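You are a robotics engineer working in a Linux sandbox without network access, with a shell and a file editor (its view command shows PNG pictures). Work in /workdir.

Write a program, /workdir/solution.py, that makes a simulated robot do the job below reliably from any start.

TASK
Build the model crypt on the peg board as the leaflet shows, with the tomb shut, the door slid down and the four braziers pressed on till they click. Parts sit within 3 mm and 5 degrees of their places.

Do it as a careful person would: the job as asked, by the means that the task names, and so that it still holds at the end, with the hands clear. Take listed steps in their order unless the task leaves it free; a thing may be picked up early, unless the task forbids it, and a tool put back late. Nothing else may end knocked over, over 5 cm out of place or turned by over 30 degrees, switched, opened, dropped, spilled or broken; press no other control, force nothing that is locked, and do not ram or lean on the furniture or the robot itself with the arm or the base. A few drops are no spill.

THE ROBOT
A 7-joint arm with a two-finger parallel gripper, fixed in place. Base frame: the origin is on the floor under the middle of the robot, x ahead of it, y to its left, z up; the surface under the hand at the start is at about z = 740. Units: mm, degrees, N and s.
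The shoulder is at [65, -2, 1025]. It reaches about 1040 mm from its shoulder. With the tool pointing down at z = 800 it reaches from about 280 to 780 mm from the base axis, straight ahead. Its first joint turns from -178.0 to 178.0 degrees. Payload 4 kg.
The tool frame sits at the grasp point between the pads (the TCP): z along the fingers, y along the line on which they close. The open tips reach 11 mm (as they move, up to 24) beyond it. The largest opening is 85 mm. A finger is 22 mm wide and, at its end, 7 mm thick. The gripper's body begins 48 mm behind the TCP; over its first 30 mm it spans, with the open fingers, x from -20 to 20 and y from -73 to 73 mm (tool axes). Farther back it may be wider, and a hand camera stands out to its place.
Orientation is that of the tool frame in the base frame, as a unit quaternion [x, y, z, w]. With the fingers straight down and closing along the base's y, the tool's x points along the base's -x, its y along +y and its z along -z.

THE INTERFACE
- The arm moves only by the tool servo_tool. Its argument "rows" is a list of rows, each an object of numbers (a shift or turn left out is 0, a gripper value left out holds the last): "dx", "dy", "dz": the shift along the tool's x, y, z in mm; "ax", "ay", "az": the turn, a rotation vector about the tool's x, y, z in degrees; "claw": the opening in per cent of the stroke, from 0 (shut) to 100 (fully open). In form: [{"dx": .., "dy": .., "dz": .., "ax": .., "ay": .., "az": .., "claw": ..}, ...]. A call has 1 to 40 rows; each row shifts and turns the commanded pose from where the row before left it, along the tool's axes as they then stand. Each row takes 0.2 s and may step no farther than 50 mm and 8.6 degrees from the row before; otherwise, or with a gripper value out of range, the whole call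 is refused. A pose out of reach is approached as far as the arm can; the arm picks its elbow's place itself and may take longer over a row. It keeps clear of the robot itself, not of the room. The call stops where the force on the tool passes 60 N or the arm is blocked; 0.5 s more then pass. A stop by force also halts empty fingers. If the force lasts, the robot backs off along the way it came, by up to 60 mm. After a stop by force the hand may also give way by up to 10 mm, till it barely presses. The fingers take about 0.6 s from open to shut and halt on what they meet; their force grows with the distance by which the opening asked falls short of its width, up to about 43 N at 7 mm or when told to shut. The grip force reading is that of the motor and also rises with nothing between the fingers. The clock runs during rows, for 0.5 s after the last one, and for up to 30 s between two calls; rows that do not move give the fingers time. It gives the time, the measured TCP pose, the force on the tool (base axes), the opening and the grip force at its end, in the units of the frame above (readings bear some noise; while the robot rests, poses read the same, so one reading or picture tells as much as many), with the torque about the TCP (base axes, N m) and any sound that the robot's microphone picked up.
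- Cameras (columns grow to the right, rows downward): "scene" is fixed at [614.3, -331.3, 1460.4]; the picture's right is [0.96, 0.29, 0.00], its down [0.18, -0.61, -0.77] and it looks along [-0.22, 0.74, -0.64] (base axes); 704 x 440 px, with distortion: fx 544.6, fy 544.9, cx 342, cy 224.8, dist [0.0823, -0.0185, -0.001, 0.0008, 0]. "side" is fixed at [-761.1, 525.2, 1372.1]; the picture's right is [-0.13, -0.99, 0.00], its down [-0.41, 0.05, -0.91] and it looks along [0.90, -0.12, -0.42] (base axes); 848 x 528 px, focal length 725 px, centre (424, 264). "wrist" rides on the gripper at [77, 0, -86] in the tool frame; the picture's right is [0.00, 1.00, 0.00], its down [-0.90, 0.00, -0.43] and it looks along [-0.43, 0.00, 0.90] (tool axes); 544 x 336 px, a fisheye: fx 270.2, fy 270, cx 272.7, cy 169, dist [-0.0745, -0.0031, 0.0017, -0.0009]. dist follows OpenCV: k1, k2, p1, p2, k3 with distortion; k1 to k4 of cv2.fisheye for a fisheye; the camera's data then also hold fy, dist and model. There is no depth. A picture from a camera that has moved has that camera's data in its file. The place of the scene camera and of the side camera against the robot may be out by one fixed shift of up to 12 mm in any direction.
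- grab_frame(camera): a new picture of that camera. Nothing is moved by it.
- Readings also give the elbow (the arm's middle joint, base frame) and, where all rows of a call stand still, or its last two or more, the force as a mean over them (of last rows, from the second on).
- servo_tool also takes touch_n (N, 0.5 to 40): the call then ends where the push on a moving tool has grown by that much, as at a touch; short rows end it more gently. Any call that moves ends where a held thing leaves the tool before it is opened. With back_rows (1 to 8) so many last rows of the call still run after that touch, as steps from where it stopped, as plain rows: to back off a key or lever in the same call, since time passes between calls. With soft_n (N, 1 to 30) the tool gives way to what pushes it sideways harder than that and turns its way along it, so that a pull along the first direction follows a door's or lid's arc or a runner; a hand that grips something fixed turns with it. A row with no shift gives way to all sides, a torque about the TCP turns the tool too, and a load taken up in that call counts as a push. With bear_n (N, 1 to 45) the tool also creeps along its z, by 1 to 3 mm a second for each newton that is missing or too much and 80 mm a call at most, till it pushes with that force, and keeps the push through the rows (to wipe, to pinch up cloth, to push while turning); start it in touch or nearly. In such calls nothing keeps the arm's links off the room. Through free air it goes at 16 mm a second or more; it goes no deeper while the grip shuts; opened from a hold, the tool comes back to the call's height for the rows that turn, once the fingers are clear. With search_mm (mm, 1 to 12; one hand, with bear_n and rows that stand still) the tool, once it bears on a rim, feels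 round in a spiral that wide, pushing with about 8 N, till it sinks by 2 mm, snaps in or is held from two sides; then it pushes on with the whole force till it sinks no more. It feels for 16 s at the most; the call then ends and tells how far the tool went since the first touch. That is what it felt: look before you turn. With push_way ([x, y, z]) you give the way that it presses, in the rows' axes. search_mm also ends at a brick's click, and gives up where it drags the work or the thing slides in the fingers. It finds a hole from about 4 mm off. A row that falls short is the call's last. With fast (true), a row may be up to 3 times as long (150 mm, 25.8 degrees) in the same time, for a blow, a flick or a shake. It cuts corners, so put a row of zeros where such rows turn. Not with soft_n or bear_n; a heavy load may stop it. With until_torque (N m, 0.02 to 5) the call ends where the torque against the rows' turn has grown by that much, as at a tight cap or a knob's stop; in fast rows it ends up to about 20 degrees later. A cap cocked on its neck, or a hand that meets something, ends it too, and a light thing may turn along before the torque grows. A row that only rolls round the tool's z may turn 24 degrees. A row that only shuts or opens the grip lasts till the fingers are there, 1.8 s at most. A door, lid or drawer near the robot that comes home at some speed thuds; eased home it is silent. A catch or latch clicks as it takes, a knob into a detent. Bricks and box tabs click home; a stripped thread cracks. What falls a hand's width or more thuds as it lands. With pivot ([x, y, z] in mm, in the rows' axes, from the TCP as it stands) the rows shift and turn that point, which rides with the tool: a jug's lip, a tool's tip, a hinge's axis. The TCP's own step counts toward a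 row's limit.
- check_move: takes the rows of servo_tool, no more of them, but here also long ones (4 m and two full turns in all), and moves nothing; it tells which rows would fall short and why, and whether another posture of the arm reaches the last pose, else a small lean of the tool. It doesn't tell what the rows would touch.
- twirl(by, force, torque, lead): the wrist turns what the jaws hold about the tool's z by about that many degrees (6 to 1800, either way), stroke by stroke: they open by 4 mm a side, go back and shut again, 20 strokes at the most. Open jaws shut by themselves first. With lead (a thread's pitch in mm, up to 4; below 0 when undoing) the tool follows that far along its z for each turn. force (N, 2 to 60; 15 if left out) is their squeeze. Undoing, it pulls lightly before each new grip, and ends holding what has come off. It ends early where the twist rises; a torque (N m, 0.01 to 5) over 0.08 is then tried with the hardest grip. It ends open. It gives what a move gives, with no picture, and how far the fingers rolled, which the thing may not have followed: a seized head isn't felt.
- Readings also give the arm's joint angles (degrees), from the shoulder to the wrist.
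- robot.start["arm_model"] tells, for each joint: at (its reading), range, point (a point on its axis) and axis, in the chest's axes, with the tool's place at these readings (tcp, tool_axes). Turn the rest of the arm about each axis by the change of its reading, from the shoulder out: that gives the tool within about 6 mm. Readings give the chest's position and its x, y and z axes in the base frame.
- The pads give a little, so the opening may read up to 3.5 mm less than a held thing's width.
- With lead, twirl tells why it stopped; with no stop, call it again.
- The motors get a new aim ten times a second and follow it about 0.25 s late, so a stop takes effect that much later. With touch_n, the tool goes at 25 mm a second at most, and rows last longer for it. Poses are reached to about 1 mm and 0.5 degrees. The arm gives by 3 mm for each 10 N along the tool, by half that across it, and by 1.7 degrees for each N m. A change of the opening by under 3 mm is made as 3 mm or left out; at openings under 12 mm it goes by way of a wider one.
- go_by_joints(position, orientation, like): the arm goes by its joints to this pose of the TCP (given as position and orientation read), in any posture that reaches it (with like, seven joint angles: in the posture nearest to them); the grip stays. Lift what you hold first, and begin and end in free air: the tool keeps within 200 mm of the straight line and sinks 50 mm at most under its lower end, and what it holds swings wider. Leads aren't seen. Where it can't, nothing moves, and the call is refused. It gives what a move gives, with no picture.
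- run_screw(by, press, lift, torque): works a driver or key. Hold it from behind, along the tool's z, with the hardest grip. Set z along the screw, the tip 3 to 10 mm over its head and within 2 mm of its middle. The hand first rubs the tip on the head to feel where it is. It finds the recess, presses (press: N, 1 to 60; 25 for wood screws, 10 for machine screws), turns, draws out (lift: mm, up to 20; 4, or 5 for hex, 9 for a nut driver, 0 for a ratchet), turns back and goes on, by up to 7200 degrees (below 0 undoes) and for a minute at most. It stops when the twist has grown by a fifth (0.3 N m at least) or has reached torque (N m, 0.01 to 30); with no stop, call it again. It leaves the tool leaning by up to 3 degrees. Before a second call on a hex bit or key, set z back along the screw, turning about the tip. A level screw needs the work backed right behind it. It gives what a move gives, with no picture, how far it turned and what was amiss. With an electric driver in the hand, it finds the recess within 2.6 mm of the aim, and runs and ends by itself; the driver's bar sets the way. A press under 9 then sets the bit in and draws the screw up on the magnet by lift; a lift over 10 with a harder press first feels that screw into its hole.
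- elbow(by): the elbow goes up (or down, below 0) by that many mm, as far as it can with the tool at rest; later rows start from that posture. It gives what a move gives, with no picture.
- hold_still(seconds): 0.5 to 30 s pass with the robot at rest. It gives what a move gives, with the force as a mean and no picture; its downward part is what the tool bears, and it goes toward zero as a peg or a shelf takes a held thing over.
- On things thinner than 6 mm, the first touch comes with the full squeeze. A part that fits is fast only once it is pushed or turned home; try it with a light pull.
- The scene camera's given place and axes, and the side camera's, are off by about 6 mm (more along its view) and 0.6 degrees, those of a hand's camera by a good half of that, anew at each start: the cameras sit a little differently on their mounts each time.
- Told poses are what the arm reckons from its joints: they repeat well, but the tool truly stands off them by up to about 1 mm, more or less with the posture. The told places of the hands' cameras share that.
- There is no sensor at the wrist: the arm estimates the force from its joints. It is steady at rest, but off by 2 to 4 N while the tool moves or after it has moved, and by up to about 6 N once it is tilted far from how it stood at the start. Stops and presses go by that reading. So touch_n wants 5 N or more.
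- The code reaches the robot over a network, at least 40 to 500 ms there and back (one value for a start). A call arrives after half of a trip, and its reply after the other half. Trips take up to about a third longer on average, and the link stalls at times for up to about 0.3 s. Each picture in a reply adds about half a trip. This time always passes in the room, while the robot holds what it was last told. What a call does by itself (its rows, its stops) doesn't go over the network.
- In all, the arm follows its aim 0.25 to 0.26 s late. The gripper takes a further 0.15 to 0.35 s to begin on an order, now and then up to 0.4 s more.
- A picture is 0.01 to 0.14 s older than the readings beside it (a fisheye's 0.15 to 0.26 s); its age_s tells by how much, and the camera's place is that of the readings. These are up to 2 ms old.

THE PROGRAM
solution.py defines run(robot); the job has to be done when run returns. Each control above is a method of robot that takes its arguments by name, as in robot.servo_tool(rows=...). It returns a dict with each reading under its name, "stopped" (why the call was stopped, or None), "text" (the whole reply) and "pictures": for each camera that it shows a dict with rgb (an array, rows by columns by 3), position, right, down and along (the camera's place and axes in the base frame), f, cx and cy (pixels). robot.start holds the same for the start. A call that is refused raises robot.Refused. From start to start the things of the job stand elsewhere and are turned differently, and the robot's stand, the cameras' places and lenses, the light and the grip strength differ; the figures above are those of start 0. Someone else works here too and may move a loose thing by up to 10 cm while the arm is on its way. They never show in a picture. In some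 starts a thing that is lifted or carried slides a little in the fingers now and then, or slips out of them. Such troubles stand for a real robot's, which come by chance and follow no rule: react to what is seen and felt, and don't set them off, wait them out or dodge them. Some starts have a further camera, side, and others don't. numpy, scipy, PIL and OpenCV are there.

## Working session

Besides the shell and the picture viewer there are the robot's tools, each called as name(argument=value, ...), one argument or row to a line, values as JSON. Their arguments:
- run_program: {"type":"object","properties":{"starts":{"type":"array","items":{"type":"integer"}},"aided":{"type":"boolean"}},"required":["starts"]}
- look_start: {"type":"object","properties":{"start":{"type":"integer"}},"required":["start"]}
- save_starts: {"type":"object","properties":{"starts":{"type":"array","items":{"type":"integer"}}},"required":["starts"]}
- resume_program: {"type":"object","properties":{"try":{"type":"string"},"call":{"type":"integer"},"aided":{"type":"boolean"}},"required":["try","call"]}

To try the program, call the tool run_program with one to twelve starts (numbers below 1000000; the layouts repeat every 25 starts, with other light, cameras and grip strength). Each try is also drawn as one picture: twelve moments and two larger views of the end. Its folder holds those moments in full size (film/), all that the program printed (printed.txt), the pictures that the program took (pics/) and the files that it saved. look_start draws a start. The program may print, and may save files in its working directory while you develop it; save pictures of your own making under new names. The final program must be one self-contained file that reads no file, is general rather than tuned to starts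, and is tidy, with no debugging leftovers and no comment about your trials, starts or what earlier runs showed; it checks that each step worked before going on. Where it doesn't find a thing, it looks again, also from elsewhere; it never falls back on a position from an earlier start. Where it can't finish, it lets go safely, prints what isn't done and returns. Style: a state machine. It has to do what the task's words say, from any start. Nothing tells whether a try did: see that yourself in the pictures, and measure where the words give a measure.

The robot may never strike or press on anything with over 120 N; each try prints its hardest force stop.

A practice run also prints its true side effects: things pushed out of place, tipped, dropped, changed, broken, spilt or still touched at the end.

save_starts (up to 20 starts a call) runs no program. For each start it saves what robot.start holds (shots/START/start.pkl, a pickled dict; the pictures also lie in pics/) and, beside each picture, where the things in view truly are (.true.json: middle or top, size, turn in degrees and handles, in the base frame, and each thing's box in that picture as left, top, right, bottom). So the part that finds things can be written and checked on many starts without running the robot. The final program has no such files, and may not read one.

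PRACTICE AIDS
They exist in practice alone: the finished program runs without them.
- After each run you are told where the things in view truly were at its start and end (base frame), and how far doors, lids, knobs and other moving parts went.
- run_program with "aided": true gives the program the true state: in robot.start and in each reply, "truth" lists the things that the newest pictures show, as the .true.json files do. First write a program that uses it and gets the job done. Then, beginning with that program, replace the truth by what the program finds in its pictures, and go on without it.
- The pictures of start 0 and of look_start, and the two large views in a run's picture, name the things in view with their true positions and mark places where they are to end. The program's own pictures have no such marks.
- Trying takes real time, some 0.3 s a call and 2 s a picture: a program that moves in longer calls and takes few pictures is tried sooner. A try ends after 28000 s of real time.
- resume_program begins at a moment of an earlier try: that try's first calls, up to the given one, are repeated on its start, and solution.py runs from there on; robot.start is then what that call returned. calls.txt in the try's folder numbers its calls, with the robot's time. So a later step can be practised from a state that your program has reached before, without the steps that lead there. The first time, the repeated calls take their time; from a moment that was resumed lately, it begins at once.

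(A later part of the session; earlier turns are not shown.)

View /workdir/v/a.png

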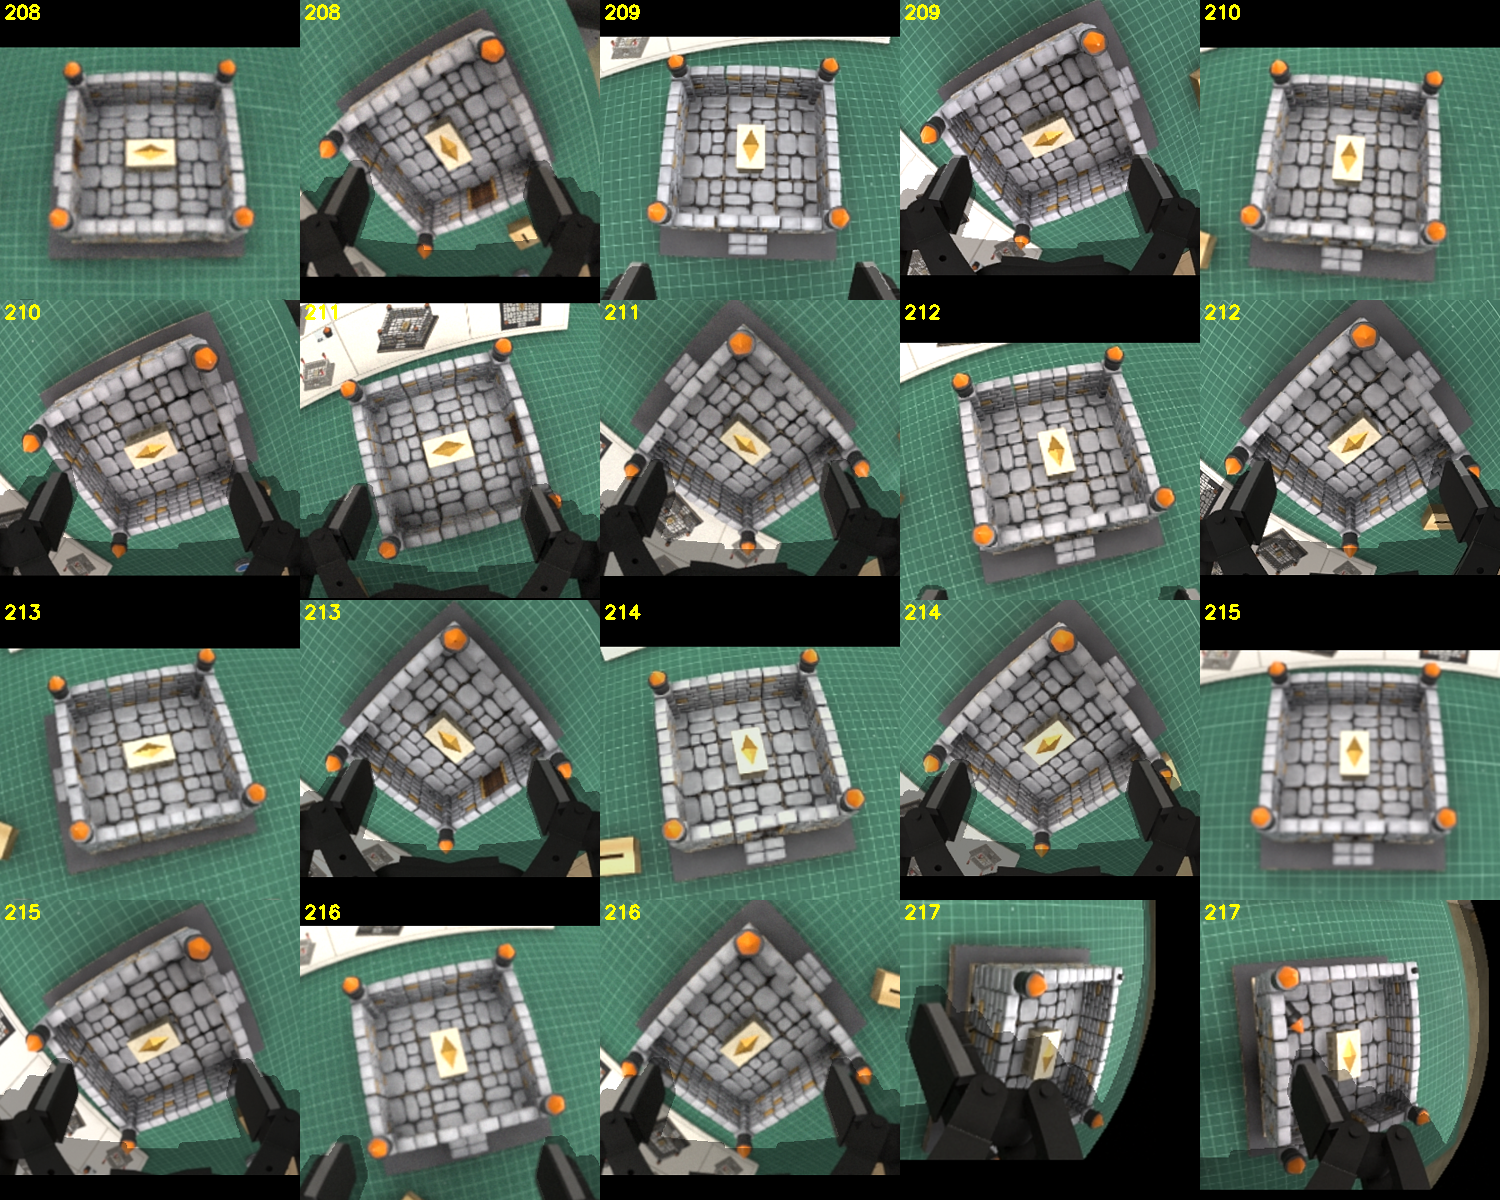

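View /workdir/runs/035_start217/film.png

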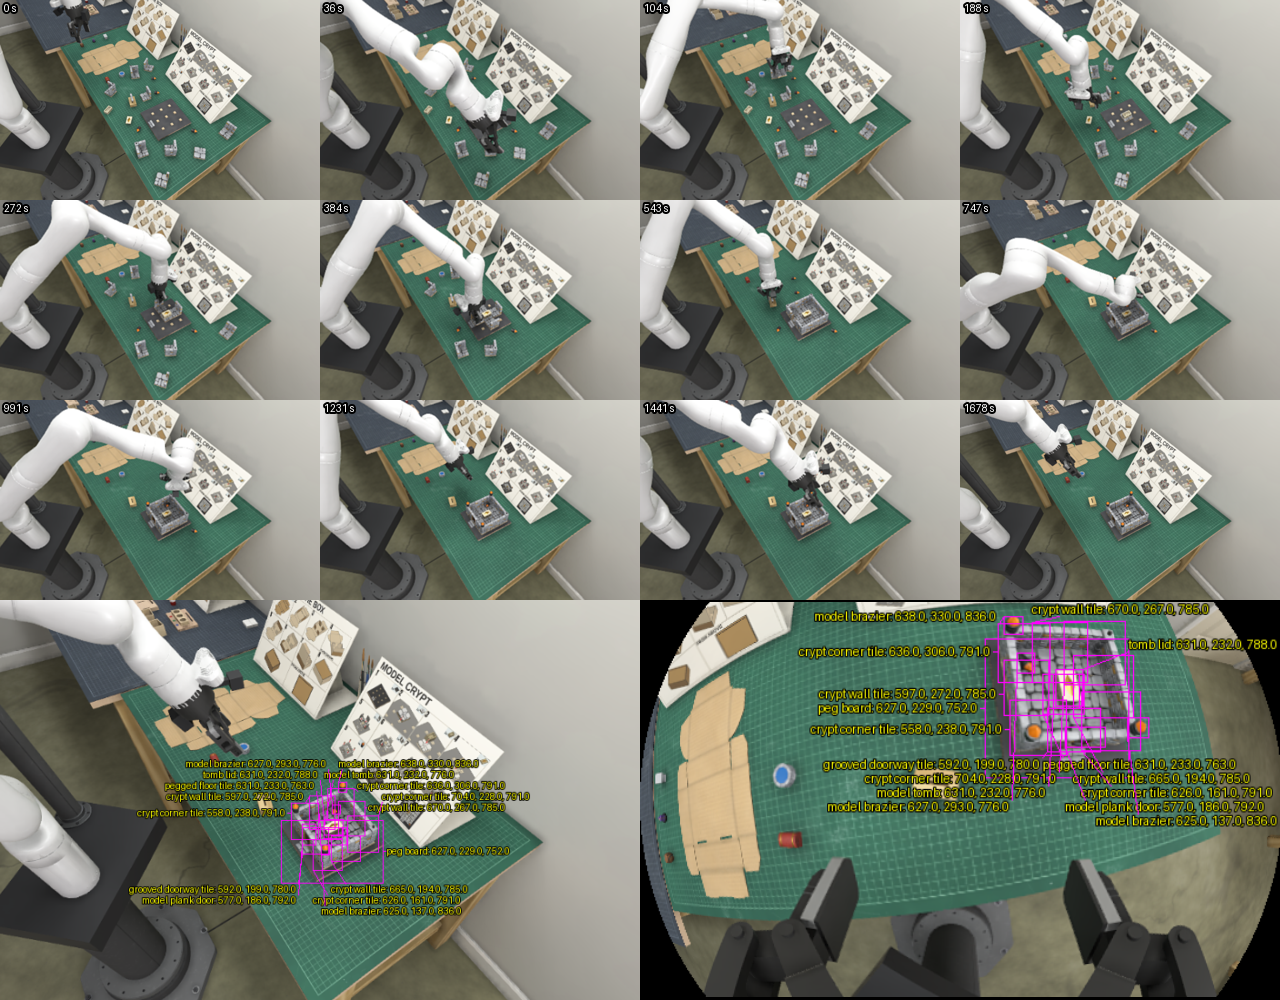

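```bash
cd /workdir; cat > /tmp/d5.py <<'EOF'
import numpy as np
# board; floor, 3 walls, doorway, 4 corners, tomb, lid, door; 3 braziers
D={208:"401 347 -135;405 343 -135;442 306 -134;441 380 -45;368 306 135;368 379 45;405 269 133;332 342 44;478 343 -135;405 416 -45;405 343 -135;405 343 -134;354 394 -134;405 440;308 342;404 245",
209:"520 380 -52;525 384 -52;557 343 -142;494 425 38;566 415 -53;484 352 128;534 457 -53;598 374 -142;516 311 128;452 393 37;526 384 -52;526 384 -52;469 340 127;429 397;537 480;622 371",
210:"443 335 -53;448 339 -53;417 380 37;489 370 -53;479 297 -143;406 308 127;520 328 -143;437 266 126;375 349 36;458 411 -53;448 339 -54;448 339 126;390 296 -53;544 325;462 435;433 242",
211:"669 333 45;665 337 45;629 374 45;629 300 135;702 373 -45;702 300 -135;591 337 44;739 337 -135;665 263 135;665 411 -45;666 337 -135;665 337 45;716 286 -135;567 337;665 239;665 434",
212:"553 255 -50;557 259 -50;524 299 40;597 292 -50;590 219 -139;517 226 130;484 265 40;631 252 -140;564 332 -50;550 186 130;557 259 -50;557 258 130;501 213 -50;654 250;460 267;566 356",
213:"530 270 -138;534 266 -137;573 301 -48;569 227 -138;496 231 133;499 304 42;608 263 -138;531 192 132;538 339 -48;461 269 42;534 266 43;534 266 43;486 319 -138;539 363;437 270;530 169",
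214:"503 314 -45;507 318 -44;544 282 -135;543 356 -44;470 355 45;470 281 137;506 392 -45;580 319 -133;507 245 136;433 318 47;508 318 -44;508 318 136;457 267 -43;410 317;604 320;508 221",
215:"412 356 -45;417 361 -45;453 324 -135;454 397 -46;380 397 45;379 324 135;490 360 -135;417 434 -45;416 287 135;343 361 45;417 360 -45;418 360 135;365 309 135;417 458;514 360;319 361",
216:"590 321 -45;594 325 -45;558 362 45;630 362 -45;631 288 -135;557 288 135;594 399 -46;668 325 -135;520 325 45;594 252 135;594 325 -45;595 324 -45;544 274 135;692 325;594 423;594 228"}
P=51.8
for s,t in D.items():
    R=[list(map(float,r.split())) for r in t.split(';')]; bx,by,ba=R[0]; c,n=np.cos(np.radians(ba)),np.sin(np.radians(ba))
    loc=[np.array([c*(r[0]-bx)+n*(r[1]-by),-n*(r[0]-bx)+c*(r[1]-by)-6]) for r in R[1:]]
    S=[[(0,0,0)]]+[[(0,P,0),(-P,0,90),(P,0,-90)]]*3+[[(0,-P,180)]]+[[(-P,P,0),(-P,-P,90),(P,-P,180),(P,P,-90)]]*4+[[(0,0,0)]]*2+[[(0,-P-19.9,0)]]+[[(i*69.2,j*69.2,0) for i in(-1,1) for j in(-1,1)]]*3
    e=[];a=[]
    for k,(p,o) in enumerate(zip(loc,S)):
        b=min(o,key=lambda q:np.hypot(*(p-q[:2]))); e.append(np.hypot(*(p-b[:2])))
        if k<12: m=360 if k<9 else 180; a.append(abs((R[k+1][2]-ba-b[2]+m/2)%m-m/2))
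    print(s,'max mm %.1f'%max(e),'max deg %.0f'%max(a))
EOF
python /tmp/d5.py; cmp solution.py runs/035_start217/solution.py && echo same; grep -n -E "open\(|truth|pickle|import |print\(|TODO|DEV" solution.py; awk 'length>120' solution.py | wc -l
```

```text
208 max mm 1.2 max deg 2
209 max mm 2.0 max deg 1
210 max mm 1.2 max deg 1
211 max mm 1.3 max deg 1
212 max mm 1.7 max deg 1
213 max mm 1.6 max deg 1
214 max mm 2.1 max deg 2
215 max mm 1.8 max deg 1
216 max mm 1.5 max deg 1
same
8:import enum
9:import functools
10:import itertools
11:from collections import Counter, namedtuple
13:import cv2
14:import numpy as np
15:from scipy.optimize import least_squares
16:from scipy.spatial import ConvexHull
17:from scipy.spatial.transform import Rotation
785:def footprint(solids, frame, shape, corner=MAP_CORNER):
820:            inside = footprint(solids, pose(yaw=yaw) @ rest, (2 * self.half + 1,) * 2, -self.half * CELL) > 0
889:        return grown(footprint(thing.solids, thing.pose, self.mat.shape), margin)
1422:            free &= footprint(thing.solids, thing.pose, free.shape) == 0
1718:                print(f'Recovering from a mishap: {type(mishap).__name__} in {state.name}.')
1722:        print('Not in place: ' + ', '.join(f'{count} x {kind}' for kind, count in left.items()) if left
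0
```

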